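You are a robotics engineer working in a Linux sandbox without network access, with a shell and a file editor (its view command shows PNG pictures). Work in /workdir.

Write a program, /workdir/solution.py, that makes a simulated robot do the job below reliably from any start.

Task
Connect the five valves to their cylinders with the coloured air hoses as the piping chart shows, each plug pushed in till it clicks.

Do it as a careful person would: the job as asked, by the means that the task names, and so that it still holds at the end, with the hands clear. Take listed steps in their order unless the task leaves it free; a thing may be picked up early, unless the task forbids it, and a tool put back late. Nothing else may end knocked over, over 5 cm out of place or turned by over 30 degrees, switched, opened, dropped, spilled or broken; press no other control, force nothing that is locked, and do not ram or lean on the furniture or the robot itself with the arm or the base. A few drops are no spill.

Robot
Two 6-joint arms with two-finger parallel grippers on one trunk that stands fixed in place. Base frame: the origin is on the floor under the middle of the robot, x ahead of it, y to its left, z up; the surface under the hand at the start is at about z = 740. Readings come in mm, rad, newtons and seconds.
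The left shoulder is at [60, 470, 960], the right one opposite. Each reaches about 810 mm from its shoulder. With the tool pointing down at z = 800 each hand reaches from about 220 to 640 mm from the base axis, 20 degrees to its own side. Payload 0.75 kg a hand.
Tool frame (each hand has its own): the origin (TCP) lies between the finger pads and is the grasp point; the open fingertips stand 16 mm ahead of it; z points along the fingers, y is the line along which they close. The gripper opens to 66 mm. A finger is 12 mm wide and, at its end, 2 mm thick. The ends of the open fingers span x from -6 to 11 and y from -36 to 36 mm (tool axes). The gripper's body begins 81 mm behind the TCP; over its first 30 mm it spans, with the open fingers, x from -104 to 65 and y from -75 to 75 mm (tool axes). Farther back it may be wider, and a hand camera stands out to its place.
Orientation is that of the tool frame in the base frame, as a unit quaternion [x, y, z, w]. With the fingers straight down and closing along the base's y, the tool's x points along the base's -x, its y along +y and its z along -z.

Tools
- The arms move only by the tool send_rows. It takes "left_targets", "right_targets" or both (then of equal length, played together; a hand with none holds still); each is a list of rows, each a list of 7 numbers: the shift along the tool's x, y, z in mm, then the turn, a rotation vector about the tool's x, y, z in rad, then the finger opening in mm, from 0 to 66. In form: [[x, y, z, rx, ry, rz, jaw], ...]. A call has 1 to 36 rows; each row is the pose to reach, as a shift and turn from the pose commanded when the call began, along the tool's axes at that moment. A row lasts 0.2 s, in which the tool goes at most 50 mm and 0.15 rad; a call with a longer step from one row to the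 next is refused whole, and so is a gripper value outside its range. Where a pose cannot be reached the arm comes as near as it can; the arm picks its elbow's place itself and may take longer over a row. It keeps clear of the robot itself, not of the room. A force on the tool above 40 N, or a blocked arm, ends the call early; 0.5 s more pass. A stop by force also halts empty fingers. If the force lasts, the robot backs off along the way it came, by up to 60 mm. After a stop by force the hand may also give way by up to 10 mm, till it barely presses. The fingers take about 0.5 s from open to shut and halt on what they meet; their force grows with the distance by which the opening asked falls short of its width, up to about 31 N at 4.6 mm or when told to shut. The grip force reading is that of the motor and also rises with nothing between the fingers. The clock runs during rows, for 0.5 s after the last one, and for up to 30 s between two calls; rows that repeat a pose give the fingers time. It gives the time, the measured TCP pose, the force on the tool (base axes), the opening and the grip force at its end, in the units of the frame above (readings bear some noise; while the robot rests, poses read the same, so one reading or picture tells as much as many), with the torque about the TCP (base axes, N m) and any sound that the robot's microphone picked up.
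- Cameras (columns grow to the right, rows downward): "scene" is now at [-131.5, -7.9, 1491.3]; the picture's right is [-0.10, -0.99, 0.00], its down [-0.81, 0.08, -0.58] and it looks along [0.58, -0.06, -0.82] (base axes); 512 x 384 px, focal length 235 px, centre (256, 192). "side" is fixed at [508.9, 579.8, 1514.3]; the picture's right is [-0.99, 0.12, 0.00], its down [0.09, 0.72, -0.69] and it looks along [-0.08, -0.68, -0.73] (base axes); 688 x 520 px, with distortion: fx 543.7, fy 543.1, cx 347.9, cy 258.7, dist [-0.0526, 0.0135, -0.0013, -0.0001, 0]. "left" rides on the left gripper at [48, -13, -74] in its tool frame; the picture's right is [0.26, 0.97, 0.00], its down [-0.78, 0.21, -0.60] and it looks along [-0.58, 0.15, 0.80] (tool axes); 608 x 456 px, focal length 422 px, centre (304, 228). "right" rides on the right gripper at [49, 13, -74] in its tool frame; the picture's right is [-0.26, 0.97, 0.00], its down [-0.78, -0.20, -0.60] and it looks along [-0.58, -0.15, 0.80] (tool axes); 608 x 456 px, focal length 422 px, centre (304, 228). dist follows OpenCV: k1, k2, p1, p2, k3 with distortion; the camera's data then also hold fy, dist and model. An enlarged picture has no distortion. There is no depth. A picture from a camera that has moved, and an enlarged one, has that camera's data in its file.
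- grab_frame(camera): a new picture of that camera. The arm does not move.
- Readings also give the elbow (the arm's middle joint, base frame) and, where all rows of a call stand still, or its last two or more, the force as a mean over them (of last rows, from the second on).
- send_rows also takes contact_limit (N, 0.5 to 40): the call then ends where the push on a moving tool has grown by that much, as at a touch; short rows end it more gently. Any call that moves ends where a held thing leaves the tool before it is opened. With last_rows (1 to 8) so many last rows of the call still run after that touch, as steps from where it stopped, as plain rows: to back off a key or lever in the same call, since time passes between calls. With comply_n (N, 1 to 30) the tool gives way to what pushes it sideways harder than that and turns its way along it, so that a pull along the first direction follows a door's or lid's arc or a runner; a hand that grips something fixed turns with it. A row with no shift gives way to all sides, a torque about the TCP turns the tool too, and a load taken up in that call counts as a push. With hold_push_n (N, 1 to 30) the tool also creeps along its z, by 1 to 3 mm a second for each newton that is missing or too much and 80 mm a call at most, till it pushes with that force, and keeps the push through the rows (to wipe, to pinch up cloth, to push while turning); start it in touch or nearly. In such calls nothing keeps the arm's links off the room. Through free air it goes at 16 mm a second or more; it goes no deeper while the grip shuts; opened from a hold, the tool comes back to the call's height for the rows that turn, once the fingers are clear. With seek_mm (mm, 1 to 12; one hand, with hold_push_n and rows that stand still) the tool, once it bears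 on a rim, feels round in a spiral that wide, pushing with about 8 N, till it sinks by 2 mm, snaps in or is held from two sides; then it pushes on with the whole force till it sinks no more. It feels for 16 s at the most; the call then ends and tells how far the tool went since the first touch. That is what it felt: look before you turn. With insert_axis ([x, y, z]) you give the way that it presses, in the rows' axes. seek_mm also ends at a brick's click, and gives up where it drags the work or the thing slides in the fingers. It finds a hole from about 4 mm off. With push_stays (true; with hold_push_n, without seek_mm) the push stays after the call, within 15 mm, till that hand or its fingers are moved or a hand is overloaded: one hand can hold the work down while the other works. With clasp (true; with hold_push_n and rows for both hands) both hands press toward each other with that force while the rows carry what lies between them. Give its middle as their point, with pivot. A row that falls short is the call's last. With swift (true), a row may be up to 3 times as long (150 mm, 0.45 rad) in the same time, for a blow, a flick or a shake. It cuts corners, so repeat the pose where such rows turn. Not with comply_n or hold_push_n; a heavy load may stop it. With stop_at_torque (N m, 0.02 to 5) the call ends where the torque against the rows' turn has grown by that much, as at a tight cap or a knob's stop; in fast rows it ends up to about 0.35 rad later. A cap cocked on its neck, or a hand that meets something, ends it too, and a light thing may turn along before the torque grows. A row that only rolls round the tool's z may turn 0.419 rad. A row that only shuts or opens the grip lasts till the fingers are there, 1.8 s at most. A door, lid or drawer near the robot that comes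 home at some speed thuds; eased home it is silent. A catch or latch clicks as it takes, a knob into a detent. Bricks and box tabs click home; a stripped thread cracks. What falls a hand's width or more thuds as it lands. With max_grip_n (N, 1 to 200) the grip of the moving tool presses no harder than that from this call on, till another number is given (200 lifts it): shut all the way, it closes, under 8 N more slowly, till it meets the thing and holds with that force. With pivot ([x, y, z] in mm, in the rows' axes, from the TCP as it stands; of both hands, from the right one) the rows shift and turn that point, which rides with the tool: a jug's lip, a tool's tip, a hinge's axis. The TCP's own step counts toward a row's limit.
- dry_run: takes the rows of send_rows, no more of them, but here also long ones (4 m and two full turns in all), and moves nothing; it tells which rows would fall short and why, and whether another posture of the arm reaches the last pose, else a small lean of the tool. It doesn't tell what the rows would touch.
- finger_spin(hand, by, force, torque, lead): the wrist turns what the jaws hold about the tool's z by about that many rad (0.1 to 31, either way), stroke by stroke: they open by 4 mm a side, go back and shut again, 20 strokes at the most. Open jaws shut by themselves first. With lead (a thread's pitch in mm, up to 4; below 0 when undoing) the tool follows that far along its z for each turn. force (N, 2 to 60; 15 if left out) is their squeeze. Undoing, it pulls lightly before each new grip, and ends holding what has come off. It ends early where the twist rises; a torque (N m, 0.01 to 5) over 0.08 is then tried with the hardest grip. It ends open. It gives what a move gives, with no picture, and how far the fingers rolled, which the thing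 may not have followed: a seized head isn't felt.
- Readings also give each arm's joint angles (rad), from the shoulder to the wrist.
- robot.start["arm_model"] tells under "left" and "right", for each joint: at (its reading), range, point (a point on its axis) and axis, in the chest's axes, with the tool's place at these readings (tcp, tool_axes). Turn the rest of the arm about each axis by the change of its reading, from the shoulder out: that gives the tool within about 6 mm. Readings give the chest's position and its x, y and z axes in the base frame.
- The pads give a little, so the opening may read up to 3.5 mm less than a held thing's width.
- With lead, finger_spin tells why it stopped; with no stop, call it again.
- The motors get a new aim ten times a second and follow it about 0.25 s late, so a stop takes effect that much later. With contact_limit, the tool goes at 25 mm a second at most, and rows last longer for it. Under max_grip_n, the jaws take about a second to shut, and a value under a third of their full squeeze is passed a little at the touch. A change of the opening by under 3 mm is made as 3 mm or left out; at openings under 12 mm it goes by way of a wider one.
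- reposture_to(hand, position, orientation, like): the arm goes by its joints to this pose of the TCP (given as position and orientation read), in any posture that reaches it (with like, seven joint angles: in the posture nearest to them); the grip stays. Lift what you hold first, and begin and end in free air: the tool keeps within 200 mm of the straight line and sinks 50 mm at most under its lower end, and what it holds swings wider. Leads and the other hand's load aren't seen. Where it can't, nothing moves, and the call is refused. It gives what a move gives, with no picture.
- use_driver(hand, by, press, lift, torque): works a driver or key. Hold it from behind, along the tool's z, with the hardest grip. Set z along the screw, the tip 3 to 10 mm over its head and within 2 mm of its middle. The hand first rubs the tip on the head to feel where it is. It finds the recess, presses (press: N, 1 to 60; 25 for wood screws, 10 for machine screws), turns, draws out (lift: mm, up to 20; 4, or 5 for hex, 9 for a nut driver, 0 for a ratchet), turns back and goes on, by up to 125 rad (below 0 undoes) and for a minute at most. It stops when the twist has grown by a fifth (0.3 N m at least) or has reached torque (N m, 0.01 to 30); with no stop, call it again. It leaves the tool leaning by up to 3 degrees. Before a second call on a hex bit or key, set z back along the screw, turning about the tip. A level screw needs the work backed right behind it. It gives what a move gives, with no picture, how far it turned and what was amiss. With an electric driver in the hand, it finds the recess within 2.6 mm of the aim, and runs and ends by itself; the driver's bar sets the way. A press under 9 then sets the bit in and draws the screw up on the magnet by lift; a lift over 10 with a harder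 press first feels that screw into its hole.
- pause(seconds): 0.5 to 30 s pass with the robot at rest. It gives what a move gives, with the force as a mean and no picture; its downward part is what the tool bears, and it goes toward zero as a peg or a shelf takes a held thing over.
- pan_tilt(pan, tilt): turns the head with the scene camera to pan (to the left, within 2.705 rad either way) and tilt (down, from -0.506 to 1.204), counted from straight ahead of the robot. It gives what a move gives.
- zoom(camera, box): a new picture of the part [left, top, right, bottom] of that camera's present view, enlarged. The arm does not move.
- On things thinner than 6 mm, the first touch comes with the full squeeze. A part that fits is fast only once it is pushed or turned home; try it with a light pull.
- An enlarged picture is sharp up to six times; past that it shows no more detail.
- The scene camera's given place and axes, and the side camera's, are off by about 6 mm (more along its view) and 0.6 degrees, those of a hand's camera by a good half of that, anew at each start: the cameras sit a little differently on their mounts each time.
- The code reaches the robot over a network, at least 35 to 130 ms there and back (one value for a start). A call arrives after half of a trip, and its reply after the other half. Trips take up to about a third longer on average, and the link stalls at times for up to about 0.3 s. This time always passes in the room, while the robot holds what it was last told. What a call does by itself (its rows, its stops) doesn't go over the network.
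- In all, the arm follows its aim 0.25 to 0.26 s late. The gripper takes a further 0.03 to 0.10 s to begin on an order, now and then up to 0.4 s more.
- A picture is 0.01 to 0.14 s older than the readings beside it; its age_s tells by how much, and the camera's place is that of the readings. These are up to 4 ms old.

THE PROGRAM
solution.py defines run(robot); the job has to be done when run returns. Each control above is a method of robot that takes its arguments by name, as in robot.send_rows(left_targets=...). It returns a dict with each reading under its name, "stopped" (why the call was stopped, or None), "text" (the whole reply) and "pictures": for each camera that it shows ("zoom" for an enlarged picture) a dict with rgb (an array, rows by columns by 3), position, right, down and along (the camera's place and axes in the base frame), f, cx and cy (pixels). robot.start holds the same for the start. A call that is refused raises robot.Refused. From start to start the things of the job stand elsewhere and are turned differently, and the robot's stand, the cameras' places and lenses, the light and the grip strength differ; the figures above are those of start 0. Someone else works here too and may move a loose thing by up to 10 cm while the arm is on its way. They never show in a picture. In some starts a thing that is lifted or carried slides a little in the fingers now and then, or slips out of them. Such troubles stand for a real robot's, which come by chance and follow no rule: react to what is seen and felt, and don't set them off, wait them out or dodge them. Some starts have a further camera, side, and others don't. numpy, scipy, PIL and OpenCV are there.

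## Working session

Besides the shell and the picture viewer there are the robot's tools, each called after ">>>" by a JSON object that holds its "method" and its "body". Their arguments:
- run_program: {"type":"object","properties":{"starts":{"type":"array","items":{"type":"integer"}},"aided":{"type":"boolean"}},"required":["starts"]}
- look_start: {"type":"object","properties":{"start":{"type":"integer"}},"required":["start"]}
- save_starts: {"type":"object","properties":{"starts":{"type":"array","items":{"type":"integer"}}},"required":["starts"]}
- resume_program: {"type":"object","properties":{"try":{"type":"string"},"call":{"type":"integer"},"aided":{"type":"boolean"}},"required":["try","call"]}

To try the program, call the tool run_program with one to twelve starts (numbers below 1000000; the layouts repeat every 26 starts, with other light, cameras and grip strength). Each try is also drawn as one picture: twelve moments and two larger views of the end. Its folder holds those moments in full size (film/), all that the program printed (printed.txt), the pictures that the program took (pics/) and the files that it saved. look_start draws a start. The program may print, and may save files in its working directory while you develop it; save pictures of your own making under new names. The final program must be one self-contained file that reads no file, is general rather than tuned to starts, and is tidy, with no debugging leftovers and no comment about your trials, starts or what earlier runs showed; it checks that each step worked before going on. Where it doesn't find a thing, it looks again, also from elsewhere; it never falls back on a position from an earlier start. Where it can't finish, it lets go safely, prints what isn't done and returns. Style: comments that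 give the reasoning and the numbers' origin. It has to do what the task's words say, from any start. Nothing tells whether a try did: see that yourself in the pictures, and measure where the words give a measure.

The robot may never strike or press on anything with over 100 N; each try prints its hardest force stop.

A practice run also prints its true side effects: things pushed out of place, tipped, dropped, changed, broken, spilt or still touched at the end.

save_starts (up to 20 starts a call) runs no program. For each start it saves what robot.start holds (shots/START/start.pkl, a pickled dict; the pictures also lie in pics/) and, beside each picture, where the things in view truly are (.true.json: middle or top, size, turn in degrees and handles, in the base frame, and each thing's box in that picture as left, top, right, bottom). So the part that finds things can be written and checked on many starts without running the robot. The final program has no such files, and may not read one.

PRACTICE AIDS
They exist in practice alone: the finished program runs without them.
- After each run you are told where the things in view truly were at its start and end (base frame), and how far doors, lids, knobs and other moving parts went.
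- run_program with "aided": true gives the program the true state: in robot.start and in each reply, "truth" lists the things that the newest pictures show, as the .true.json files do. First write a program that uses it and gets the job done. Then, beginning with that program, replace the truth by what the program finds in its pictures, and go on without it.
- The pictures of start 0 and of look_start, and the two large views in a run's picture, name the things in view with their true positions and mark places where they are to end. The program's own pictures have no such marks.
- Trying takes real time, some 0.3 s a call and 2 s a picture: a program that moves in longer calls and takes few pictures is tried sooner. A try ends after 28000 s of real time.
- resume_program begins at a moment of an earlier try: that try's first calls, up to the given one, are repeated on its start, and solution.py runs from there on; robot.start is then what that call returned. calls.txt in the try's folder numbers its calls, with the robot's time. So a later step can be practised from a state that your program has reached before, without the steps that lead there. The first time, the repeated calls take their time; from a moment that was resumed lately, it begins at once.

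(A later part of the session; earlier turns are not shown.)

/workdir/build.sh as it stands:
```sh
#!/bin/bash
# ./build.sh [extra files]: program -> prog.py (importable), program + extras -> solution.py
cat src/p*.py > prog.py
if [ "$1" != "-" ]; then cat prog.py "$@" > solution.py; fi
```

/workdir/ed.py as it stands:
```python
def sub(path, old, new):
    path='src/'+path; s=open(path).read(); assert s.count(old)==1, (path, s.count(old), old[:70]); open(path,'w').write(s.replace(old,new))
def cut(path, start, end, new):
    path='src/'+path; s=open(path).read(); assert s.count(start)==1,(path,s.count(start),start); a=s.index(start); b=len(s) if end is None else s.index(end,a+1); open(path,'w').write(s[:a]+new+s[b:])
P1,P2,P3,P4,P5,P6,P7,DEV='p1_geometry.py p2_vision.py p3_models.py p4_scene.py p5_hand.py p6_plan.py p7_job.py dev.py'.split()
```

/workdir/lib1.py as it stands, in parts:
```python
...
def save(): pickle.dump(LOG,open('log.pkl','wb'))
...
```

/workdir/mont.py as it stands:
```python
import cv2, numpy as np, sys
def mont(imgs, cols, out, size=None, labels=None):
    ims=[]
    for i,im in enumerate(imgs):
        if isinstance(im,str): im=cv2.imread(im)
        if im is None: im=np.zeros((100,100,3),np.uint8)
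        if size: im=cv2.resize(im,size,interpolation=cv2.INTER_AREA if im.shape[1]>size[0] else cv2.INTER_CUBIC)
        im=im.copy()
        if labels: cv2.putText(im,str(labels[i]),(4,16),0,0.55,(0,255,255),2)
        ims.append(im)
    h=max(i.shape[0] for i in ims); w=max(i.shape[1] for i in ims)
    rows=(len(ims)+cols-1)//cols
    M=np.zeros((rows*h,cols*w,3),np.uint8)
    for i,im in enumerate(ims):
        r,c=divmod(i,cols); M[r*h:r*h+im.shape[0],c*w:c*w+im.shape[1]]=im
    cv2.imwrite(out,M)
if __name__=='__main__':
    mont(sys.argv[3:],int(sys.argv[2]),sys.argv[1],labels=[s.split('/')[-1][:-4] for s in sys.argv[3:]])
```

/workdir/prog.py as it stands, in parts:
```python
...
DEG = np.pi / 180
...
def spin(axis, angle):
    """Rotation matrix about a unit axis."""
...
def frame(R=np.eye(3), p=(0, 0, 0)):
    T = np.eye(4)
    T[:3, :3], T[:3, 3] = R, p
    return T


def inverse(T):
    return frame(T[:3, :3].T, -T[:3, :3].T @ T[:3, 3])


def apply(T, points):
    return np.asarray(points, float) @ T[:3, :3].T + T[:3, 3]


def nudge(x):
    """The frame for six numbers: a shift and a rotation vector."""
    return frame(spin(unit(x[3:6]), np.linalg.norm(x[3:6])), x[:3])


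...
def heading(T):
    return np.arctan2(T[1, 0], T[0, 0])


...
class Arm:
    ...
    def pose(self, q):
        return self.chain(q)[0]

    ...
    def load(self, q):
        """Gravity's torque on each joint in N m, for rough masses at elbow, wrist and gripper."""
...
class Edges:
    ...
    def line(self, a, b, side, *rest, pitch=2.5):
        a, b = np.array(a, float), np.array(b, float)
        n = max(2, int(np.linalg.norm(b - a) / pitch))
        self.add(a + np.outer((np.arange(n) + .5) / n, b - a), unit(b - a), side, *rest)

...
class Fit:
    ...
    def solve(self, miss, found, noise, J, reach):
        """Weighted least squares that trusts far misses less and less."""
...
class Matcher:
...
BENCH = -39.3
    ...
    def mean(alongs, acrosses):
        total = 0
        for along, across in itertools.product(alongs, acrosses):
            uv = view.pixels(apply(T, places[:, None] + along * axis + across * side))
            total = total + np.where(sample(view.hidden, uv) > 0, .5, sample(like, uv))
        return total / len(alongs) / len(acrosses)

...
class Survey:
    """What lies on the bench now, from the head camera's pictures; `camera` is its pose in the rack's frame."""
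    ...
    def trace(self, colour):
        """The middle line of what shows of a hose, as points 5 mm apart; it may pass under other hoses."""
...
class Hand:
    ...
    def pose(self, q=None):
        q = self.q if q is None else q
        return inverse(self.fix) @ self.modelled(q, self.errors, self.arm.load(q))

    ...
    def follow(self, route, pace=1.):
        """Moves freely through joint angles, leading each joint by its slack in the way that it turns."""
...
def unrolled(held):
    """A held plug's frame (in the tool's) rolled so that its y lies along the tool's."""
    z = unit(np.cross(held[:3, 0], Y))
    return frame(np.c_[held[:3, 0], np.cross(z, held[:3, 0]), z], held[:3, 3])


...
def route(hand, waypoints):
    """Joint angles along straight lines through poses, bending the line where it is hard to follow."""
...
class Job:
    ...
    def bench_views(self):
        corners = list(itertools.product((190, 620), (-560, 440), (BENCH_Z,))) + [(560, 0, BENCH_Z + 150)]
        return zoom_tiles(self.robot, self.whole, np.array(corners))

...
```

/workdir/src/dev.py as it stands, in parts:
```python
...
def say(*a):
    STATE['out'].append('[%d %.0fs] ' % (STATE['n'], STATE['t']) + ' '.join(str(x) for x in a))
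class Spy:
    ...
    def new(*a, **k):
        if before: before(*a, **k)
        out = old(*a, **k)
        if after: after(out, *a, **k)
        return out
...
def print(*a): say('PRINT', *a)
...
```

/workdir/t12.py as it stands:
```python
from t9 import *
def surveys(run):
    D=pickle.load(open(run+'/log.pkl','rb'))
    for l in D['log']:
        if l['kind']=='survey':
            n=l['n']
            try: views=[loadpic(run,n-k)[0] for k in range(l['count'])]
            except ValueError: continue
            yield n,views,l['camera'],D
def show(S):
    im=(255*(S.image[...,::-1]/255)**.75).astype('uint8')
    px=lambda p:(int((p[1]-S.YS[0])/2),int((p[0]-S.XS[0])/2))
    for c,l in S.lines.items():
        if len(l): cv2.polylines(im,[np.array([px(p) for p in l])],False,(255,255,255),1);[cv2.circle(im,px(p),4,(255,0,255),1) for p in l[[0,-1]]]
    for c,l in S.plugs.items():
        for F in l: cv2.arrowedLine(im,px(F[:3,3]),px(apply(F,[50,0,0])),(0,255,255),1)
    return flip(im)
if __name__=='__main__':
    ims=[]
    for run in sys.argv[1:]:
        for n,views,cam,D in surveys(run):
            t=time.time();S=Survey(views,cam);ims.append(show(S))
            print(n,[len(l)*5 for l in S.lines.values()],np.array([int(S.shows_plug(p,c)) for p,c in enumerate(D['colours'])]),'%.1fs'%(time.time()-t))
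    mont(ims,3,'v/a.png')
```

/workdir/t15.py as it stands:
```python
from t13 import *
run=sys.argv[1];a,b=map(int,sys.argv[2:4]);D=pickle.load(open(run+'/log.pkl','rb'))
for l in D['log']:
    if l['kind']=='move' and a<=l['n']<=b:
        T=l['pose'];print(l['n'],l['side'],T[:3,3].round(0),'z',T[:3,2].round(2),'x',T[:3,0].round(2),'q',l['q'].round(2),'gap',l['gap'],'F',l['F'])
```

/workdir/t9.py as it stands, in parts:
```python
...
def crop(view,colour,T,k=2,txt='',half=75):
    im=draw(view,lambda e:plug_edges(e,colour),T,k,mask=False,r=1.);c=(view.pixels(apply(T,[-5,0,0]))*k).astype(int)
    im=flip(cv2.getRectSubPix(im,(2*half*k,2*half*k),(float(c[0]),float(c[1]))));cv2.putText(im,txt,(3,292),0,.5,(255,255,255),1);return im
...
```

```bash
cd /workdir && python3 -c "
from PIL import Image
ims=[Image.open(f).crop((160,20,600,320)).resize((880,600),Image.LANCZOS) for f in ['runs/023_start2/film/08_288s.png','runs/023_start9/film/04_93s.png']]
o=Image.new('RGB',(1760,600))
for i,m in enumerate(ims): o.paste(m,(880*i,0))
o.save('v/a.png')"; cat old/src_022/p7_job.py | sed -n '/def far_ends/,/def direct/p;/def pay_out/,/# ---- plugging/p;/def drag/,/def /p' | head -60
```

```text
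(no output)
```

View /workdir/v/a.png

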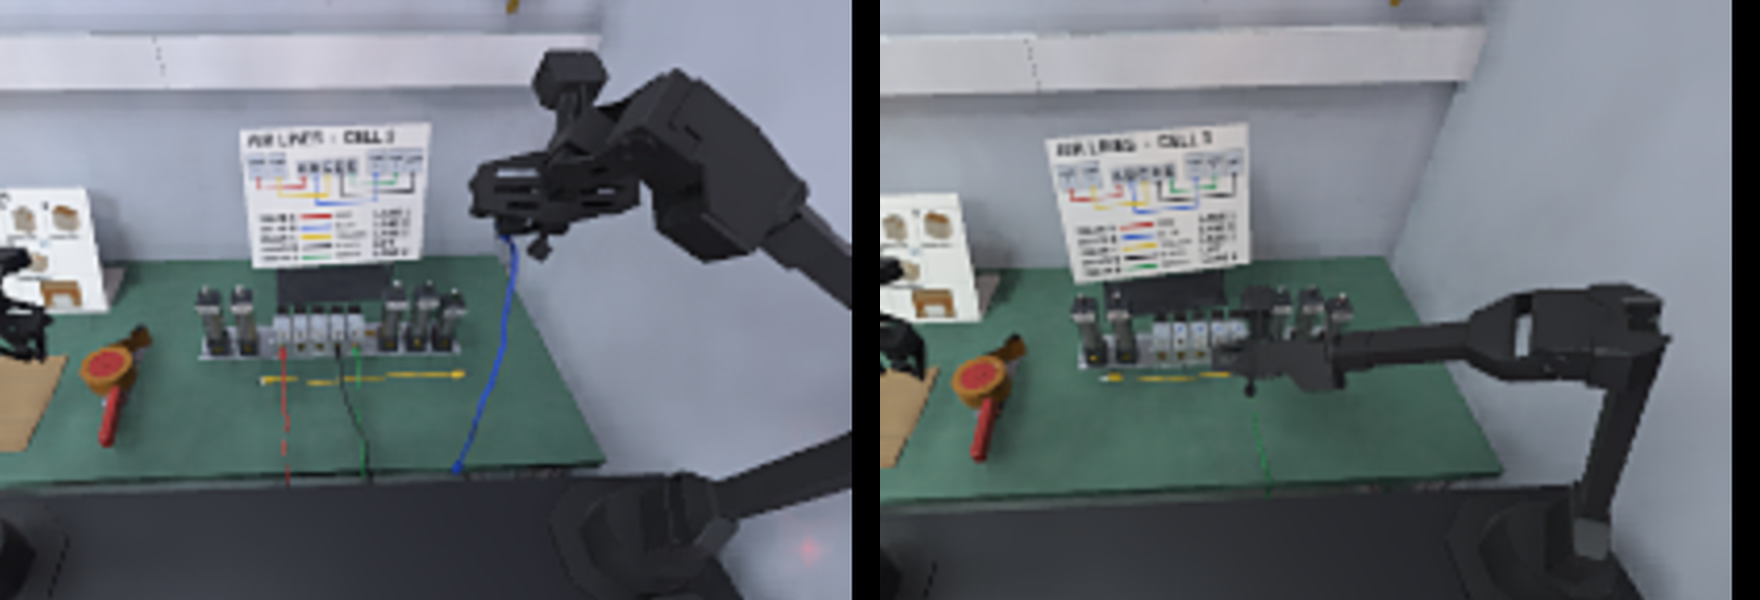

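```bash
cd /workdir && grep -nE "^(TIP|GRIP|HOSE_LENGTH|LYING|BENCH|PLUG|PORT|VALVES|RACK_BOXES)" -A1 src/p3_models.py src/p4_scene.py | cut -c1-170 | head -50; python3 t15.py runs/023_start2 41 47 | cut -c1-150; python3 mont.py v/a.png 3 runs/023_start8/d*_survey.jpg
```

```text
src/p3_models.py:7:PORTS = ('LANE 1', 'LANE 2', 'VALVE A', 'VALVE B', 'VALVE C', 'VALVE D', 'VALVE E', 'LANE 3', 'LANE 4', 'LIFT')
src/p3_models.py:8:VALVES = range(2, 7)
src/p3_models.py:9:PORT_Y = np.array([235., 165, 84, 42, 0, -42, -84, -165, -230, -295])
src/p3_models.py:10:BENCH = -39.3
src/p3_models.py-11-BLOCK_X, BLOCK_HALF, BLOCK_FOOT = 4.85, 22.7, -31.85  # the block that bears a cylinder's port
--
src/p3_models.py:76:LYING = BENCH + 8  # height of a lying plug's axis
src/p3_models.py:77:HOSE_LENGTH = 453.  # between the plugs' middles
src/p3_models.py-78-# Colour weights that rise from bench, steel or finger to the sleeve.
--
src/p3_models.py:81:PLUG_HULL = np.vstack([HEX_RADIUS * CIRCLE + x * X for x in (REAR, HEX_FRONT)])
src/p3_models.py-82-
--
src/p3_models.py:235:RACK_BOXES = np.array([box((4, 80), (-335, 275), (-40, -31)), box((4, 80), (-108, 108), (-31, 60))]
src/p3_models.py-236-                      + [box(xs, (y - half, y + half), (-31, top - 25 * (name == 'LIFT')))
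41 right [ -92. -202.   22.] z [ 0.07 -0.62 -0.78] x [-0.04  0.78 -0.63] q [ 0.77  0.87  1.23 -0.55  1.54  2.45] gap 13.3 F [6.9, 8.0, -5.0]
43 right [-111. -217.  463.] z [ 0.63 -0.   -0.78] x [-0.78  0.   -0.63] q [ 0.74  0.03  1.06 -0.47  1.56  0.66] gap 13.3 F [0.4, 0.1, -5.0]
44 right [-125. -398.  464.] z [ 0.63 -0.   -0.78] x [-0.78  0.01 -0.63] q [ 0.2  -0.3   1.41 -0.16  1.4   0.2 ] gap 13.3 F [5.3, 2.0, 5.8]
45 right [-126.  -85.  118.] z [ 0.63  0.   -0.77] x [-0.77  0.   -0.63] q [ 1.    0.4   1.74 -0.88  0.82  1.57] gap 13.3 F [-3.6, -5.7, 0.7]
46 right [-97. -81.  12.] z [ 0.63  0.   -0.78] x [-0.78 -0.   -0.63] q [ 0.95  0.67  1.68 -1.08  0.66  1.79] gap 13.3 F [-3.3, -3.4, 3.2]
```

```bash
cd /workdir && sed -n 66,118p src/p3_models.py; sed -n 228,240p src/p3_models.py; python3 - <<'E'
import cv2
im=cv2.imread('v/a.png');print(im.shape)
E
```

```text
    """The finger with its edges drawn on to beyond the picture's border."""
    corners = finger_corners(gap, side)
    tips, ends = corners[[2, 1, 0]], corners[3:]
    return np.vstack([corners, ends + (ends - tips) * [[.9], [.9], [.3]], [[-30, side * 70, -45]]])


# A plug's frame has x toward the tip and its origin in the middle of its 45 mm. From the hose on it has
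# a cone, the coloured sleeve by which it is gripped, a steel hexagon and the nipple.
REAR, SHOULDER, GRIP, HEX_REAR, HEX_FRONT, TIP = -22.5, -18.4, -8., 2.2, 9.2, 22.5
REAR_RADIUS, SLEEVE, HEX_RADIUS, NIPPLE = 5., 7.35, 8.5, 3.
LYING = BENCH + 8  # height of a lying plug's axis
HOSE_LENGTH = 453.  # between the plugs' middles
# Colour weights that rise from bench, steel or finger to the sleeve.
COLOURS = {'red': (1, -.6, -.4), 'blue': (-.5, -.5, 1), 'yellow': (.6, .4, -1), 'green': (-1.2, 1.5, -.3),
           'black': (0, -.7, -.3)}
PLUG_HULL = np.vstack([HEX_RADIUS * CIRCLE + x * X for x in (REAR, HEX_FRONT)])


def seat(port):
    """The frame of a plug that is home: its hexagon meets the port."""
    return frame(p=(-HEX_FRONT, PORT_Y[port], 0))


def plug_edges(eye, colour):
    """Outline of the sleeve, the hexagon and, where it shows, the nipple, as seen from a point."""
    edges, tint, around = Edges(), COLOURS[colour], np.cross(X, CIRCLE)
    aside = np.hypot(eye[1], eye[2]) + 1e-6
    toward = eye * (0, 1, 1) / aside

    def flanks(first, narrow, last, wide, *rest):
        graze = (wide + (wide - narrow) * (eye[0] - last) / (last - first)) / aside
        for k in (-1, 1) if abs(graze) < .9 else ():
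            out = graze * toward + k * np.sqrt(1 - graze ** 2) * np.cross(X, toward)
            edges.line(first * X + narrow * out, last * X + wide * out, -out, *rest, pitch=1.3)

    flanks(SHOULDER + 1, SLEEVE, HEX_REAR - 2, SLEEVE, tint, .1, .08)
    flanks(REAR, REAR_RADIUS, SHOULDER, SLEEVE, tint, .15, .08)
    # The cone's wide rim is the outline where the cone faces the eye, else its narrow one.
    wall = CIRCLE @ eye - SLEEVE
    cone = wall - (SLEEVE - REAR_RADIUS) / (SHOULDER - REAR) * (eye[0] - SHOULDER)
    rim = (wall < 0) & (cone > 0)
    edges.add(SHOULDER * X + SLEEVE * CIRCLE[rim], around[rim], -CIRCLE[rim], tint, .1, .08)
    rim = (cone * (REAR - eye[0]) < 0) & (abs(CIRCLE @ toward) < .7)
    edges.add(REAR * X + REAR_RADIUS * CIRCLE[rim], around[rim], X, tint, .3, .08)
    rim = CIRCLE @ toward > .3 if eye[0] < REAR - aside else []
    edges.add(REAR * X + REAR_RADIUS * CIRCLE[rim], around[rim], X, ANY, .15, .06)
    corners = HEX_RADIUS * CIRCLE[::4]
    faces = CIRCLE[2::4] @ eye - SLEEVE > .1 * np.linalg.norm(eye)
    for i in range(6):
        a, b = corners[i], corners[(i + 1) % 6]
        if faces[i]:
            edges.line(a + HEX_REAR * X, b + HEX_REAR * X, -X, tint, .15, .08, pitch=1.3)
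            edges.line(a + HEX_FRONT * X, b + HEX_FRONT * X, -X, ANY, .1, .06, pitch=1.3)


def box(xs, ys, zs):
    return np.array([xs, ys, zs], float).T


# What the rack fills, as boxes of lowest and highest corner.
RACK_BOXES = np.array([box((4, 80), (-335, 275), (-40, -31)), box((4, 80), (-108, 108), (-31, 60))]
                      + [box(xs, (y - half, y + half), (-31, top - 25 * (name == 'LIFT')))
                         for port, (name, y) in enumerate(zip(PORTS, PORT_Y)) if port not in VALVES
                         for xs, half, top in (((4, 52), 23, 135), ((18, 38), 10, 165))])
(1610, 1740, 3)
```

View /workdir/v/a.png

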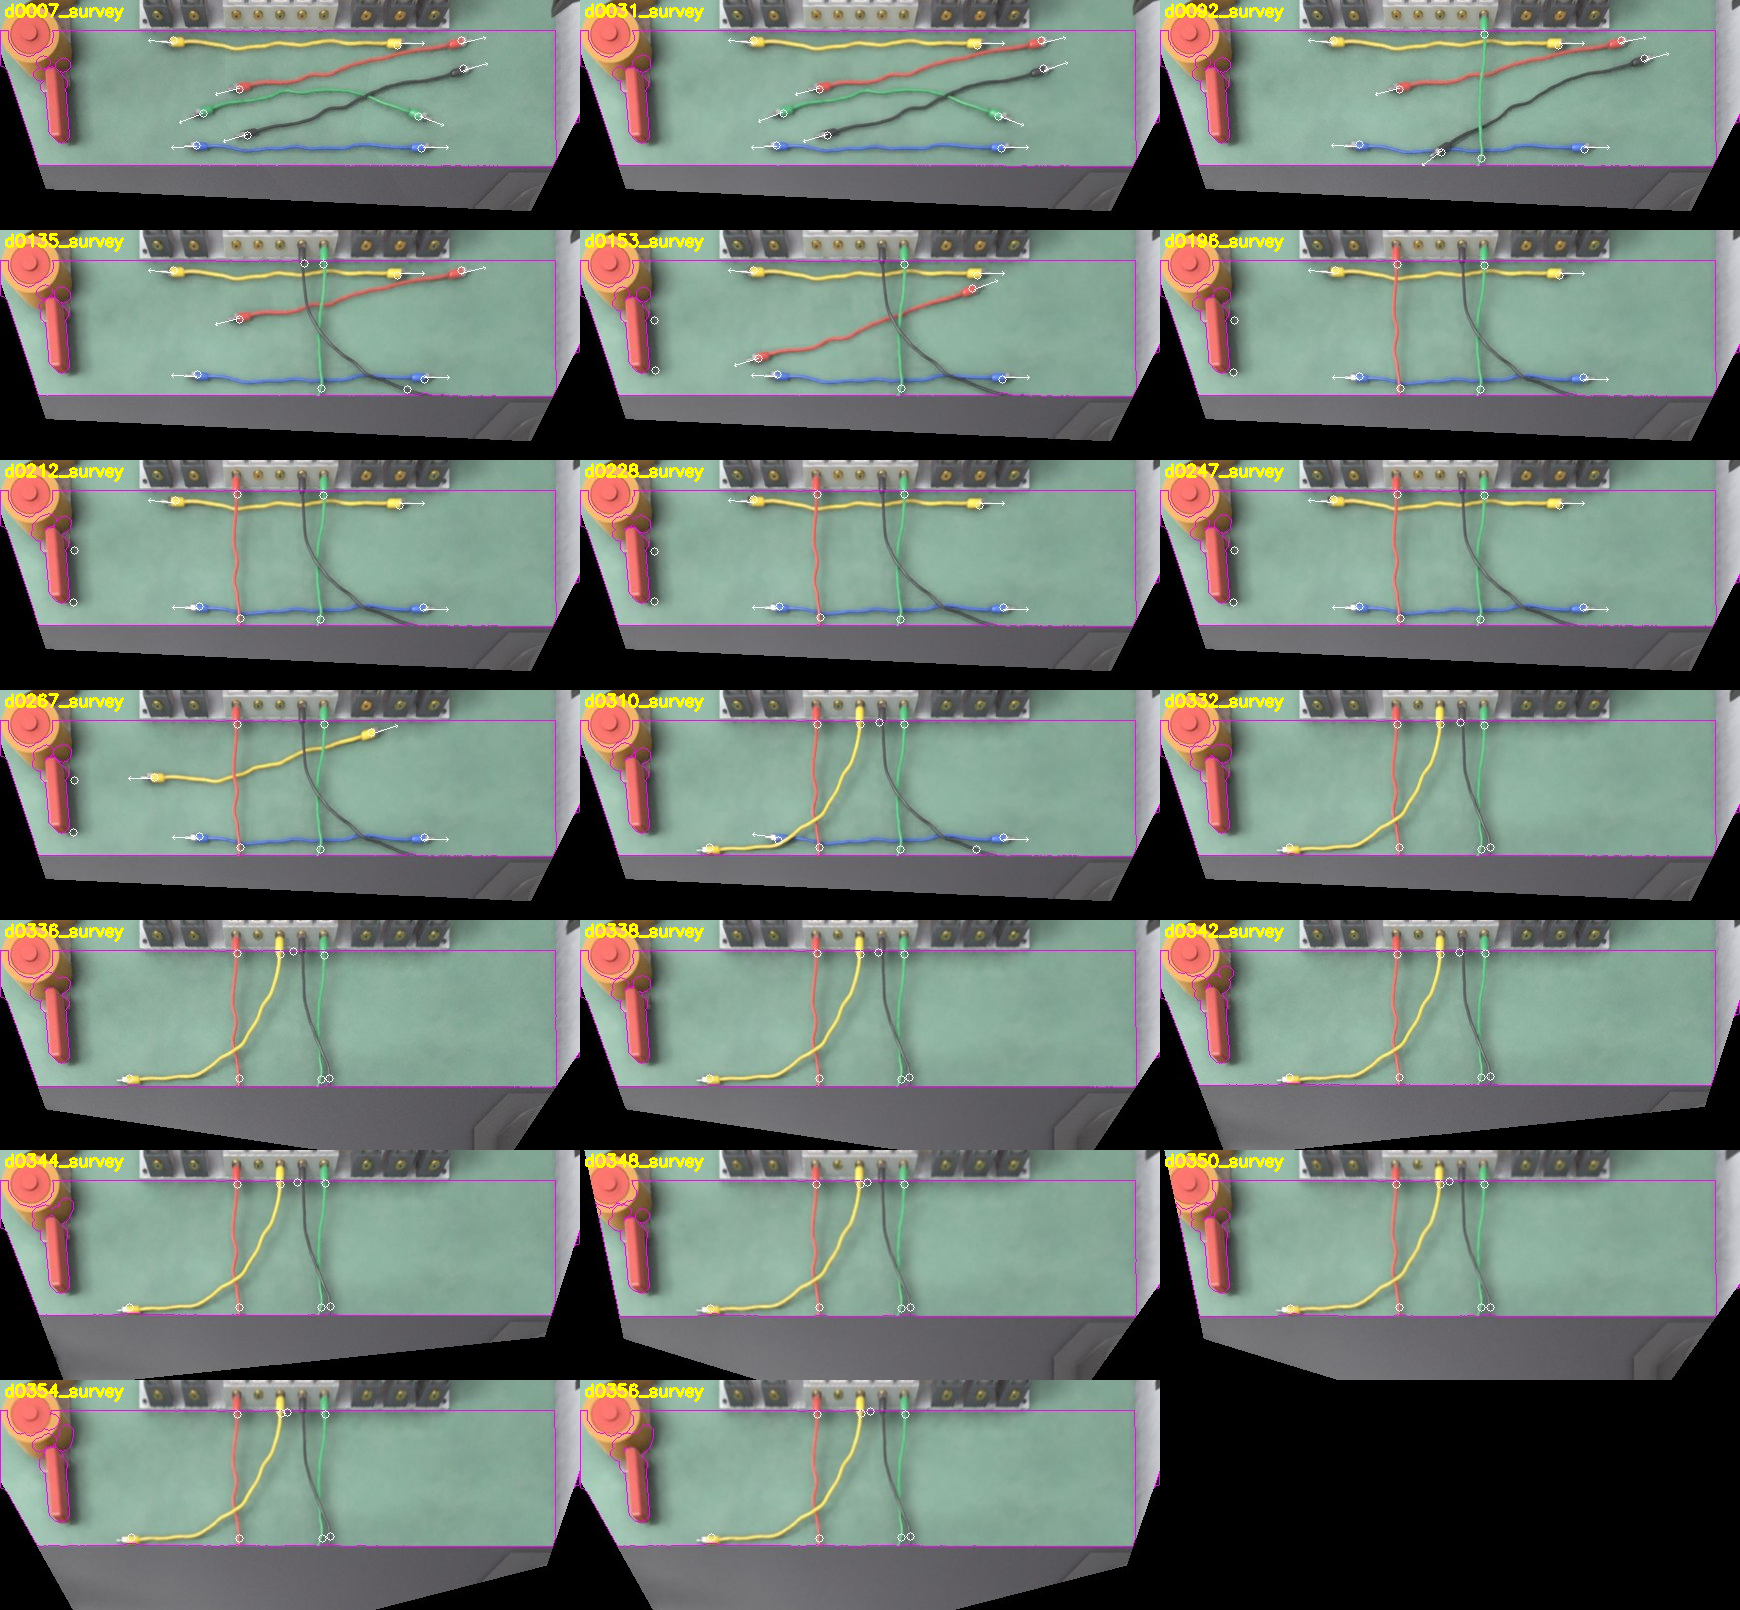

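```bash
cd /workdir && cat > rod.py <<'E'
# development aid: one hose as a heavy elastic rod on a bench with friction (mm, s; forces in weight-of-1mm-of-hose)
import numpy as np, cv2
G=9810.
class Rod:
    def __init__(s,pts,L=110.,plug=60.,mu=.6,edge=-1e9,damp=1.):
        # pts: polyline from held tip to the free tip
        s.h=np.r_[22.5,22.5,np.full(18,408/18),22.5,22.5]; s.n=n=len(s.h)+1
        a=np.r_[0,np.linalg.norm(np.diff(pts,axis=0),axis=1).cumsum()]; t=np.r_[0,s.h.cumsum()]
        s.x=np.array([np.interp(t*a[-1]/t[-1],a,p) for p in np.array(pts,float).T]).T; s.v=np.zeros((n,3))
        s.w=np.full(n,22.6); s.w[[0,-1]]=0.15*plug; s.w[[1,-2]]=.5*plug; s.w[[2,-3]]=11+.35*plug
        s.r=np.full(n,3.); s.r[[1,-2]]=8; s.r[[2,-3]]=5
        D=np.zeros((n-2,n))
        for i in range(n-2): D[i,i:i+3]=1,-2,1
        k=np.full(n-2,L**3/22.6**3); k[[0,-1]]*=60; k[[1,-2]]*=2
        s.K=D.T@(k[:,None]*D); s.mu=mu; s.edge=edge; s.lam=np.zeros(n-1); s.damp=damp
        s.E=np.eye(n)[1:]-np.eye(n)[:-1]; s.trace=[]
    def step(s,held,dt=.01):
        n=s.n; m=s.w/G; x0=s.x.copy(); y=x0+dt*s.v; x=y.copy(); N=getattr(s,'N',np.zeros(n))
        for it in range(4):
            e=np.diff(x,axis=0); l=np.linalg.norm(e,axis=1); t=e/l[:,None]
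            Lp=s.E.T@((np.maximum(s.lam,0)/l)[:,None]*s.E)
            A=np.diag(m/dt**2+m*s.damp/dt)+s.K*(1+.01/dt)
            f=(m/dt**2)[:,None]*(y-x)-(m*s.damp/dt)[:,None]*(x-x0)-s.K@x-.01/dt*s.K@(x-x0); f[:,2]-=s.w
            H=np.kron(A+Lp,np.eye(3)); d=np.zeros((n,3))
            # contact with the top (z=0) and its rounded front edge
            out=np.minimum(x[:,0]-s.edge,0); nv=np.c_[out,np.zeros(n),x[:,2]+8]; dist=np.linalg.norm(nv,axis=1); 
            below=(x[:,2]<-8); nv[below]=np.where((out[below]<0)[:,None],[-1,0,0],[0,0,1]); dist[below]=np.where(out[below]<0,-out[below],x[below,2]+8)
            nv/=np.linalg.norm(nv,axis=1)[:,None]; pen=s.r+8-dist; on=pen>-.02*(N>0); kc=300.
            for i in np.flatnonzero(on):
                sl=slice(3*i,3*i+3); P=np.outer(nv[i],nv[i]); H[sl,sl]+=kc*P; f[i]+=kc*pen[i]*nv[i]
                u=(np.eye(3)-P)@(x[i]-x0[i]); c=s.mu*N[i]/max(np.linalg.norm(u),.3*dt); H[sl,sl]+=c*(np.eye(3)-P); f[i]-=c*u
            if held is not None:
                for i in range(3): H[3*i:3*i+3,3*i:3*i+3]+=1e6*np.eye(3); f[i]+=1e6*(held[i]-x[i])
            J=(s.E[:,:,None]*t[:,None,:]).reshape(n-1,-1)
            z=np.linalg.solve(np.block([[H,J.T],[J,-1e-5*np.eye(n-1)]]),np.r_[f.ravel(),s.h-l])
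            dx=z[:3*n].reshape(n,3); s.lam=z[3*n:]; s.lam[:2]=0; x=x+dx
            N=np.where(on,np.clip(kc*(pen-(dx*nv).sum(1)),0,600),0)*.6+.4*N
        s.N=N; s.v=(x-x0)/dt; s.x=x
    def go(s,a,b,T):
        # a, b: (x,y,z of the plug's middle, yaw deg[, pitch deg])
        a,b=np.r_[a,0][:5],np.r_[b,0][:5]; k=int(T/.02)
        for i in range(k):
            p=a+(b-a)*(i+1)/k; yw,pt=np.radians(p[3:]); d=np.array([np.cos(yw)*np.cos(pt),np.sin(yw)*np.cos(pt),np.sin(pt)])
            s.step([p[:3]+22.5*d,p[:3],p[:3]-22.5*d],.02)
            if i%25==24: s.trace.append(s.x.copy())
    def path(s,P,speed=100,turn=35,rest=.6):
        for a,b in zip(P,P[1:]):
            s.go(a,b,max(np.linalg.norm(np.subtract(a[:3],b[:3]))/speed,abs(a[3]-b[3])/turn,.3))
            if rest: s.go(b,b,rest)
    def tail(s): d=s.x[-1]-s.x[-3]; return np.r_[s.x[-2],np.degrees(np.arctan2(d[1],d[0]))].round()
def lying(p,yaw,**k):
    d=np.array([np.cos(np.radians(yaw)),np.sin(np.radians(yaw)),0]); p=np.r_[p[:2],8.]
    return Rod(np.array([p+22.5*d,p-475.5*d]),**k)
def draw(rods,name):
    ims=[]
    for r in rods:
        im=np.full((500,600,3),255,'uint8'); top=lambda x:np.c_[250-x[:,1]/2,20-x[:,0]/2].astype(int); fr=lambda x:np.c_[250-x[:,1]/2,480-x[:,2]/2].astype(int)
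        for X in (0,-272): cv2.line(im,(0,20-X//2),(600,20-X//2),(0,0,0))
        for i,x in enumerate(r.trace):
            c=(int(255*(1-i/len(r.trace))),160,int(255*i/len(r.trace)))
            cv2.polylines(im,[top(x),fr(x)],False,c,1,cv2.LINE_AA)
        cv2.polylines(im,[top(r.x),fr(r.x)],False,(0,0,0),2,cv2.LINE_AA); ims.append(im)
    while len(ims)%3: ims.append(ims[0]*0)
    cv2.imwrite(name,np.vstack([np.hstack(ims[i:i+3]) for i in range(0,len(ims),3)]))
E
cat > t17.py <<'E'
import os; os.environ['OPENBLAS_NUM_THREADS']='1'
from rod import *
import time
# hanging over the edge: seen plug middle at X=-372, z=-140 (edge -322), hose middle z 738
for L in (70,90,110,130):
  for plug in (60,150):
    t=time.time()
    r=Rod(np.array([[13,0,39],[-485,0,39]]),L=L,plug=plug,edge=-322,damp=3); r.go((-9,0,39,0),(-9,0,39,0),3); a=r.tail(); mid=r.x[11].round()
    r=Rod(np.array([[22.5,0,490],[-475,0,490]]),L=L,plug=plug,damp=3); r.go((0,0,490,0),(0,0,490,0),4)
    print(L,plug,'over edge',a,mid,'hoisted',r.tail(),r.x[-1].round(),'%.1f'%(time.time()-t))
E
python3 t17.py; python3 - <<'E'
from t12 import *
for s in (0,2,8,9):
    n,views,cam,D=next(iter(surveys('runs/023_start%d'%s)));S=Survey(views,cam);j=np.argmin(abs(S.YS));print(s,S.XS[S.open[:,j]].min(),D['hands'][0]['rack'][:3,3])
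E
```

```text
70 60 over edge [-376.    0. -119.  180.] [-230.    0.    5.] hoisted [-61.   0.  73.   0.] [-61.   0.  50.] 0.6
70 150 over edge [-357.    0. -126.  180.] [-231.    0.    5.] hoisted [-57.   0.  71. 180.] [-57.   0.  48.] 0.6
90 60 over edge [-406.    0. -102.  180.] [-232.    0.    9.] hoisted [-82.   0.  82. 180.] [-82.   0.  59.] 0.6
90 150 over edge [-373.    0. -121.  180.] [-233.    0.   18.] hoisted [-75.   0.  79. 180.] [-76.   0.  57.] 0.6
110 60 over edge [-425.    0.  -87.  180.] [-234.    0.   17.] hoisted [-108.    0.   92.  180.] [-108.    0.   69.] 0.7
110 150 over edge [-386.    0. -116.  180.] [-235.    0.   30.] hoisted [-97.   0.  88. 180.] [-97.   0.  65.] 0.6
130 60 over edge [-438.    0.  -71.  180.] [-234.    0.   19.] hoisted [-140.    0.  103.  180.] [-141.    0.   81.] 0.5
130 150 over edge [-404.    0. -104.  180.] [-235.    0.   31.] hoisted [-123.    0.   98.  180.] [-123.    0.   75.] 0.4
0 -310.0 [533.89 -25.97 779.3 ]
2 -306.0 [536.21 -40.87 779.3 ]
8 -272.0 [485.82 -34.96 779.3 ]
9 -306.0 [527.46 -33.43 779.3 ]
```

```bash
cd /workdir && sed -i 's/np.full(18,408\/18)/np.full(19,425\/19)/; s/p-475.5\*d/p-492.5*d/' rod.py && cat > t17.py <<'E'
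import os; os.environ['OPENBLAS_NUM_THREADS']='1'
from rod import *
import time
for L,plug in ((70,60),(80,60),(80,100),(90,100),(90,150),(100,150),(100,250),(120,250),(120,400)):
    r=Rod(np.array([[13,0,39],[-502,0,39]]),L=L,plug=plug,edge=-311,damp=3,mu=.3); r.go((-9,0,39,0),(-9,0,39,0),3); a=r.tail(); mid=r.x[2:-2].mean(0).round()
    r=Rod(np.array([[22.5,0,490],[-492,0,490]]),L=L,plug=plug,damp=3); r.go((0,0,490,0),(0,0,490,0),4)
    out=[]
    for mu in (.3,.6,1.):
        q=lying((-93,-216),-87,L=L,plug=plug,mu=mu,edge=-311)
        q.path([(-93,-216,8,-87),(-93,-216,53,-87),(-99,-217,491,0),(-112,-398,492,0),(-114,-85,146,0),(-85,-80,40,0),(-9,-84,39,0)],speed=80); out.append(q.tail())
    print(L,plug,'edge',a[[0,2]],mid[[0,2]],'hoisted',r.tail()[[0,2]],*out)
E
python3 t17.py
```

```text
70 60 edge [-369. -145.] [-227.  -11.] hoisted [-59.  55.] [-164. -360.    8.  -50.] [-172. -352.    8.  -78.] [-173. -351.    8.  -83.]
80 60 edge [-383. -141.] [-230.   -9.] hoisted [-69.  59.] [-191. -376.    8.  -61.] [-182. -348.    8.  -60.] [-183. -346.    8.  -82.]
80 100 edge [-326.  -11.] [-230.   10.] hoisted [-67.  58.] [-177. -361.    8.  -48.] [-181. -348.    8.  -61.] [-181. -348.    8.  -81.]
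90 100 edge [-384. -142.] [-231.   -7.] hoisted [-76.  62.] [-214. -378.    8.  -68.] [-192. -345.    8.  -51.] [-192. -344.    8.  -68.]
90 150 edge [-373. -147.] [-229.   -8.] hoisted [-73.  61.] [-188. -357.    7.  -51.] [-189. -345.    7.  -52.] [-189. -345.    7.  -67.]
100 150 edge [-384. -143.] [-231.   -7.] hoisted [-83.  65.] [-231. -374.    7.  -71.] [-202. -342.    7.  -47.] [-202. -341.    7.  -59.]
100 250 edge [-265.    6.] [-219.   52.] hoisted [-78.  63.] [-196. -347.    7.  -50.] [-197. -344.    7.  -46.] [-196. -343.    7.  -59.]
120 250 edge [-384. -147.] [-230.   -8.] hoisted [-97.  71.] [-262. -374.    7.  -81.] [-218. -337.    7.  -54.] [-218. -337.    7.  -51.]
120 400 edge [-253.    6.] [-212.   67.] hoisted [-89.  68.] [-211. -341.    7.  -56.] [-210. -340.    7.  -51.] [-210. -339.    7.  -50.]
```

```bash
cd /workdir && python3 - <<'E'
import pickle
for s in range(8): print(s, pickle.load(open('shots/%d/start.pkl'%s,'rb'))['left_position'])
E
cat > src/x1.py <<'E'


def _where(job, step, tag):
    hand = step.hand; r = job.robot.grab_frame(camera='scene'); P = hand.pose() @ hand.held
    B = inverse(hand.rack @ nudge(hand.errors[8:14]))
    ts = [(apply(B, t['centre']) - BENCH * Z, t['name'][-4:]) for t in r['truth'] if t['name'].startswith(step.colour) and 'hose' in t['name']]
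    say('AT', tag, P[:3, 3] - BENCH * Z, 'yaw %.0f' % (heading(P) / DEG), *['%s %s' % (n, p) for p, n in ts])
def _go(job, step, x, y, z, yaw, pace=.5, tag=''):
    hand = step.hand
    T = frame(spin(Z, yaw * DEG), (x, y, BENCH + z)) @ inverse(unrolled(hand.held))
    angles = route(hand, [T])
    if angles is None: say('UNREACHABLE', x, y, z, yaw); return
    hand.follow(angles, pace); _where(job, step, tag)
def _pay(job, step):
    v = {271: 0}.get(int(job.robot.start['left_position'][0]), None)
    v = VARIANT[min(VARIANT, key=lambda k: abs(k - job.robot.start['left_position'][0]))]
    say('VARIANT', v); x, y = step.handle[:2, 3]; h = heading(step.handle) / DEG
    go = lambda *a, **k: _go(job, step, *a, **k)
    _where(job, step, 'start')
    if v == 0:
        for p in [(-99, y, 250, h / 2), (-99, y, 491, 0), (-112, -398, 491, 0), (-112, -398, 491, 0), (-112, -330, 420, 0), (-112, -260, 340, 0), (-112, -170, 240, 0), (-114, -85, 146, 0), (-85, -80, 40, 0)]: go(*p)
    else:
        for p in [(x, -400, 200, -90), (-170, -460, 490, -90), (-170, -460, 490, -90), (-90, -400, 490, 0), (-170, -330, 490, 70), (-170, -330, 490, 70)]: go(*p)
        for p in ([(-170, -300, 400, 70), (-170, -230, 300, 70), (-160, -150, 200, 60), (-114, -85, 130, 30), (-85, -80, 40, 0)] if v == 1 else
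                  [(-170, -330, 400, 80), (-170, -300, 300, 80), (-170, -200, 200, 80), (-170, -84, 100, 80), (-114, -85, 100, 40), (-85, -80, 40, 0)]): go(*p)
    Survey(job.bench_views(), job.camera)
    raise KeyboardInterrupt
Job.pay_out = _pay
_run = run
def run(robot):
    global Exception
    Exception = BaseException
    _run(robot)
E
```

```text
0 [271.5, 98.2, 1084.8]
1 [341.0, 88.8, 1042.5]
2 [283.2, 55.5, 1043.1]
3 [282.4, 60.3, 1043.1]
4 [339.1, 98.1, 1043.3]
5 [279.9, 71.9, 1093.7]
6 [286.8, 25.1, 1042.3]
7 [278.7, 75.9, 1075.2]
```

```bash
cd /workdir && python3 - <<'E'
from ed import *
cut('x1.py','    raise KeyboardInterrupt',None,'''    raise RuntimeError('end of experiment')
Job.pay_out = _pay
VARIANT = {283.2: 0, 271.5: 1, 339.1: 2}
''')
E
./build.sh src/dev.py src/x1.py; grep -E "TAKE|PLUG|LAY|PRINT|NONE|STOP|SEATED|heard" runs/023_start8/dev.txt | cut -c1-150 | tail -22
```

```text
[196 293s] TAKE left yellow VALVE C [-24.6 213.  -31.3] yaw 87 pitch 0.0 lean 0 roll 36 back  crowd 0.00 cost 155
[205 308s] STOPPED stopped in row 1 (left hand): the force on the tool passed its limit at 40 N (the readings are from after the stop); the commanded 
[205 308s] PRINT Setback with the yellow hose for VALVE C: stopped in row 1 (left hand): the force on the tool passed its limit at 40 N (the readings 
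[212 316s] TAKE left yellow VALVE C [-24.6 213.  -31.3] yaw 87 pitch 0.0 lean 0 roll 36 back  crowd 0.00 cost 10
[221 330s] STOPPED stopped in row 1 (left hand): the force on the tool passed its limit at 40 N (the readings are from after the stop); the commanded 
[221 330s] PRINT Setback with the yellow hose for VALVE C: stopped in row 1 (left hand): the force on the tool passed its limit at 40 N (the readings 
[228 338s] TAKE right yellow VALVE C [ -28.  -239.   -31.3] yaw -90 pitch 0.0 lean 0 roll 36   crowd 0.00 cost 23
[239 362s] STOPPED stopped in row 2 (right hand): the force on the tool passed its limit at 43 N (the readings are from after the stop); the commanded
[239 362s] PRINT Setback with the yellow hose for VALVE C: stopped in row 2 (right hand): the force on the tool passed its limit at 43 N (the readings
[247 380s] TAKE left yellow VALVE C [-24.6 213.  -31.3] yaw 87 pitch 0.0 lean 0 roll 36 back  crowd 0.00 cost 115
[259 398s] LAY [-115.   253.   -31.3] yaw 87 pitch 0.0
[267 410s] TAKE left yellow VALVE C [-118.   253.   -31.3] yaw 90 pitch 0.0 lean 40 roll 0   crowd 0.00 cost -11
[277 427s] PLUG yellow VALVE C -8.0 far [-175.   328.   -31.3]
[302 464s] heard: snap
[306 470s] SEATED
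[310 475s] TAKE right blue VALVE B [-239.  -288.   -31.3] yaw -90 pitch 0.0 lean 40 roll -12   crowd 0.00 cost 162
[320 490s] PLUG blue VALVE B 0.0 far [-175.  -286.   -31.3]
[323 499s] STOPPED stopped in row 3 (right hand): the arm was blocked (upper arm on something outside); the commanded pose is now the measured one
[323 499s] PRINT Setback with the blue hose for VALVE B: stopped in row 3 (right hand): the arm was blocked (upper arm on something outside); the comm
[324 501s] LAY [-239.  -288.   -31.3] yaw -90 pitch 0.0
[328 510s] heard: thud
[329 516s] heard: thud
```

>>> {"method": "run_program", "body": {"starts": [2,0,4], "aided": true}}

```text
start 2: the program ran to its end; ended at 97 s after 64 calls; force stops 0; side effects: green hose b is still touched; picture: runs/024_start2/film.png
truly, at the start (base frame, mm): red air hose middle [424.0, 34.0, 746.0]; red hose plug middle [473.0, 255.0, 748.0], turned 174.0 degrees; red hose plug middle [372.0, -186.0, 747.0], turned -16.0 degrees; blue air hose middle [306.0, -5.0, 745.0]; blue hose plug middle [314.0, 221.0, 748.0], turned -2.0 degrees; blue hose plug middle [298.0, -231.0, 748.0], turned 178.0 degrees; yellow air hose middle [473.0, -128.0, 745.0]; yellow hose plug middle [473.0, 98.0, 748.0], turned 180.0 degrees; yellow hose plug middle [475.0, -355.0, 748.0], turned 180.0 degrees; black air hose middle [336.0, -93.0, 745.0]; black hose plug middle [349.0, 133.0, 748.0], turned 176.0 degrees; black hose plug middle [323.0, -319.0, 748.0], turned 176.0 degrees; green air hose middle [413.0, -23.0, 746.0]; green hose plug middle [352.0, 195.0, 747.0], turned -158.0 degrees; green hose plug middle [448.0, -246.0, 747.0], turned 4.0 degrees
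truly, at the end (base frame, mm): red air hose middle [424.0, 34.0, 746.0]; red hose plug middle [473.0, 255.0, 748.0], turned 174.0 degrees; red hose plug middle [372.0, -186.0, 747.0], turned -15.0 degrees; blue air hose middle [306.0, -5.0, 745.0]; blue hose plug middle [314.0, 221.0, 748.0], turned -2.0 degrees; blue hose plug middle [298.0, -231.0, 748.0], turned 178.0 degrees; yellow air hose middle [473.0, -128.0, 745.0]; yellow hose plug middle [473.0, 98.0, 748.0], turned 180.0 degrees; yellow hose plug middle [475.0, -355.0, 748.0], turned 180.0 degrees; black air hose middle [336.0, -93.0, 745.0]; black hose plug middle [349.0, 133.0, 748.0], turned 176.0 degrees; black hose plug middle [324.0, -320.0, 748.0], turned 176.0 degrees; green air hose middle [266.0, -103.0, 702.0]; green hose plug middle [171.0, -103.0, 519.0], turned -25.0 degrees; green hose plug middle [455.0, -107.0, 779.0], turned 90.0 degrees; red tape gun middle [459.0, 427.0, 769.0], turned 5.0 degrees
ine 1899, in run
    job.work()
    ~~~~~~~~^^
  File "solution.py", line 1760, in work
    self.carry_out(step)
    ~~~~~~~~~~~~~~^^^^^^
  File "solution.py", line 1727, in carry_out
    self.plug_in(step)
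    ~~~~~~~~~~~~^^^^^^
  File "solution.py", line 1821, in new
    out = old(*a, **k)
  File "solution.py", line 1533, in plug_in
    self.pay_out(step)
    ~~~~~~~~~~~~^^^^^^
  File "solution.py", line 1934, in _pay
    raise RuntimeError('end of experiment')
RuntimeError: end of experiment

seated 0 steps 1 cpu 15 real 101

start 0: the program ran to its end; ended at 112 s after 68 calls; force stops 0; side effects: black hose b is still touched; picture: runs/024_start0/film.png
truly, at the start (base frame, mm): red air hose middle [429.0, -146.0, 745.0]; red hose plug middle [398.0, 78.0, 748.0], turned -173.0 degrees; red hose plug middle [460.0, -370.0, 748.0], turned -173.0 degrees; blue air hose middle [310.0, 13.0, 745.0]; blue hose plug middle [325.0, 239.0, 748.0], turned -5.0 degrees; blue hose plug middle [298.0, -213.0, 748.0], turned 176.0 degrees; yellow air hose middle [503.0, -91.0, 745.0]; yellow hose plug middle [508.0, 136.0, 748.0], turned 179.0 degrees; yellow hose plug middle [498.0, -317.0, 748.0], turned 178.0 degrees; black air hose middle [366.0, -151.0, 745.0]; black hose plug middle [327.0, 72.0, 748.0], turned -173.0 degrees; black hose plug middle [408.0, -373.0, 748.0], turned -171.0 degrees; green air hose middle [472.0, -29.0, 745.0]; green hose plug middle [460.0, 197.0, 748.0], turned -178.0 degrees; green hose plug middle [482.0, -255.0, 748.0], turned -178.0 degrees
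truly, at the end (base frame, mm): red air hose middle [429.0, -146.0, 745.0]; red hose plug middle [398.0, 78.0, 748.0], turned -173.0 degrees; red hose plug middle [460.0, -370.0, 748.0], turned -173.0 degrees; blue air hose middle [310.0, 13.0, 745.0]; blue hose plug middle [325.0, 239.0, 748.0], turned -5.0 degrees; blue hose plug middle [298.0, -213.0, 748.0], turned 176.0 degrees; yellow air hose middle [503.0, -91.0, 745.0]; yellow hose plug middle [508.0, 136.0, 748.0], turned 179.0 degrees; yellow hose plug middle [498.0, -317.0, 748.0], turned 178.0 degrees; black air hose middle [327.0, -252.0, 753.0]; black hose plug middle [302.0, -470.0, 747.0], turned 4.0 degrees; black hose plug middle [453.0, -110.0, 778.0], turned -91.0 degrees; green air hose middle [472.0, -29.0, 745.0]; green hose plug middle [460.0, 197.0, 748.0], turned -178.0 degrees; green hose plug middle [482.0, -255.0, 748.0], turned -178.0 degrees; red tape gun middle [459.0, 427.0, 769.0], turned 5.0 degrees
ine 1899, in run
    job.work()
    ~~~~~~~~^^
  File "solution.py", line 1760, in work
    self.carry_out(step)
    ~~~~~~~~~~~~~~^^^^^^
  File "solution.py", line 1727, in carry_out
    self.plug_in(step)
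    ~~~~~~~~~~~~^^^^^^
  File "solution.py", line 1821, in new
    out = old(*a, **k)
  File "solution.py", line 1533, in plug_in
    self.pay_out(step)
    ~~~~~~~~~~~~^^^^^^
  File "solution.py", line 1934, in _pay
    raise RuntimeError('end of experiment')
RuntimeError: end of experiment

seated 0 steps 1 cpu 18 real 119

start 4: the program ran to its end; ended at 116 s after 69 calls; force stops 0; side effects: green hose b is still touched; picture: runs/024_start4/film.png
truly, at the start (base frame, mm): red air hose middle [431.0, -139.0, 745.0]; red hose plug middle [451.0, 86.0, 748.0], turned 2.0 degrees; red hose plug middle [404.0, -363.0, 748.0], turned -10.0 degrees; blue air hose middle [261.0, -84.0, 745.0]; blue hose plug middle [258.0, 143.0, 748.0], turned 1.0 degrees; blue hose plug middle [263.0, -310.0, 748.0], turned -180.0 degrees; yellow air hose middle [388.0, -5.0, 745.0]; yellow hose plug middle [376.0, 221.0, 748.0], turned -175.0 degrees; yellow hose plug middle [377.0, -231.0, 748.0], turned 168.0 degrees; black air hose middle [302.0, -82.0, 745.0]; black hose plug middle [300.0, 144.0, 748.0], turned -180.0 degrees; black hose plug middle [304.0, -309.0, 748.0], turned -180.0 degrees; green air hose middle [357.0, -84.0, 745.0]; green hose plug middle [347.0, 143.0, 748.0], turned -178.0 degrees; green hose plug middle [366.0, -310.0, 748.0], turned -178.0 degrees; red tape gun middle [409.0, 427.0, 769.0], turned 5.0 degrees
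truly, at the end (base frame, mm): red air hose middle [431.0, -139.0, 745.0]; red hose plug middle [451.0, 86.0, 748.0], turned 2.0 degrees; red hose plug middle [404.0, -363.0, 748.0], turned -10.0 degrees; blue air hose middle [261.0, -84.0, 745.0]; blue hose plug middle [258.0, 143.0, 748.0], turned 1.0 degrees; blue hose plug middle [263.0, -310.0, 748.0], turned -180.0 degrees; yellow air hose middle [388.0, -5.0, 745.0]; yellow hose plug middle [376.0, 221.0, 748.0], turned -175.0 degrees; yellow hose plug middle [377.0, -231.0, 748.0], turned 168.0 degrees; black air hose middle [301.0, -83.0, 745.0]; black hose plug middle [300.0, 144.0, 748.0], turned 180.0 degrees; black hose plug middle [304.0, -309.0, 748.0], turned -178.0 degrees; green air hose middle [291.0, -260.0, 753.0]; green hose plug middle [261.0, -479.0, 747.0], turned -4.0 degrees; green hose plug middle [405.0, -111.0, 779.0], turned -85.0 degrees; red tape gun middle [409.0, 427.0, 769.0], turned 5.0 degrees
ine 1899, in run
    job.work()
    ~~~~~~~~^^
  File "solution.py", line 1760, in work
    self.carry_out(step)
    ~~~~~~~~~~~~~~^^^^^^
  File "solution.py", line 1727, in carry_out
    self.plug_in(step)
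    ~~~~~~~~~~~~^^^^^^
  File "solution.py", line 1821, in new
    out = old(*a, **k)
  File "solution.py", line 1533, in plug_in
    self.pay_out(step)
    ~~~~~~~~~~~~^^^^^^
  File "solution.py", line 1934, in _pay
    raise RuntimeError('end of experiment')
RuntimeError: end of experiment

seated 0 steps 1 cpu 18 real 123
```

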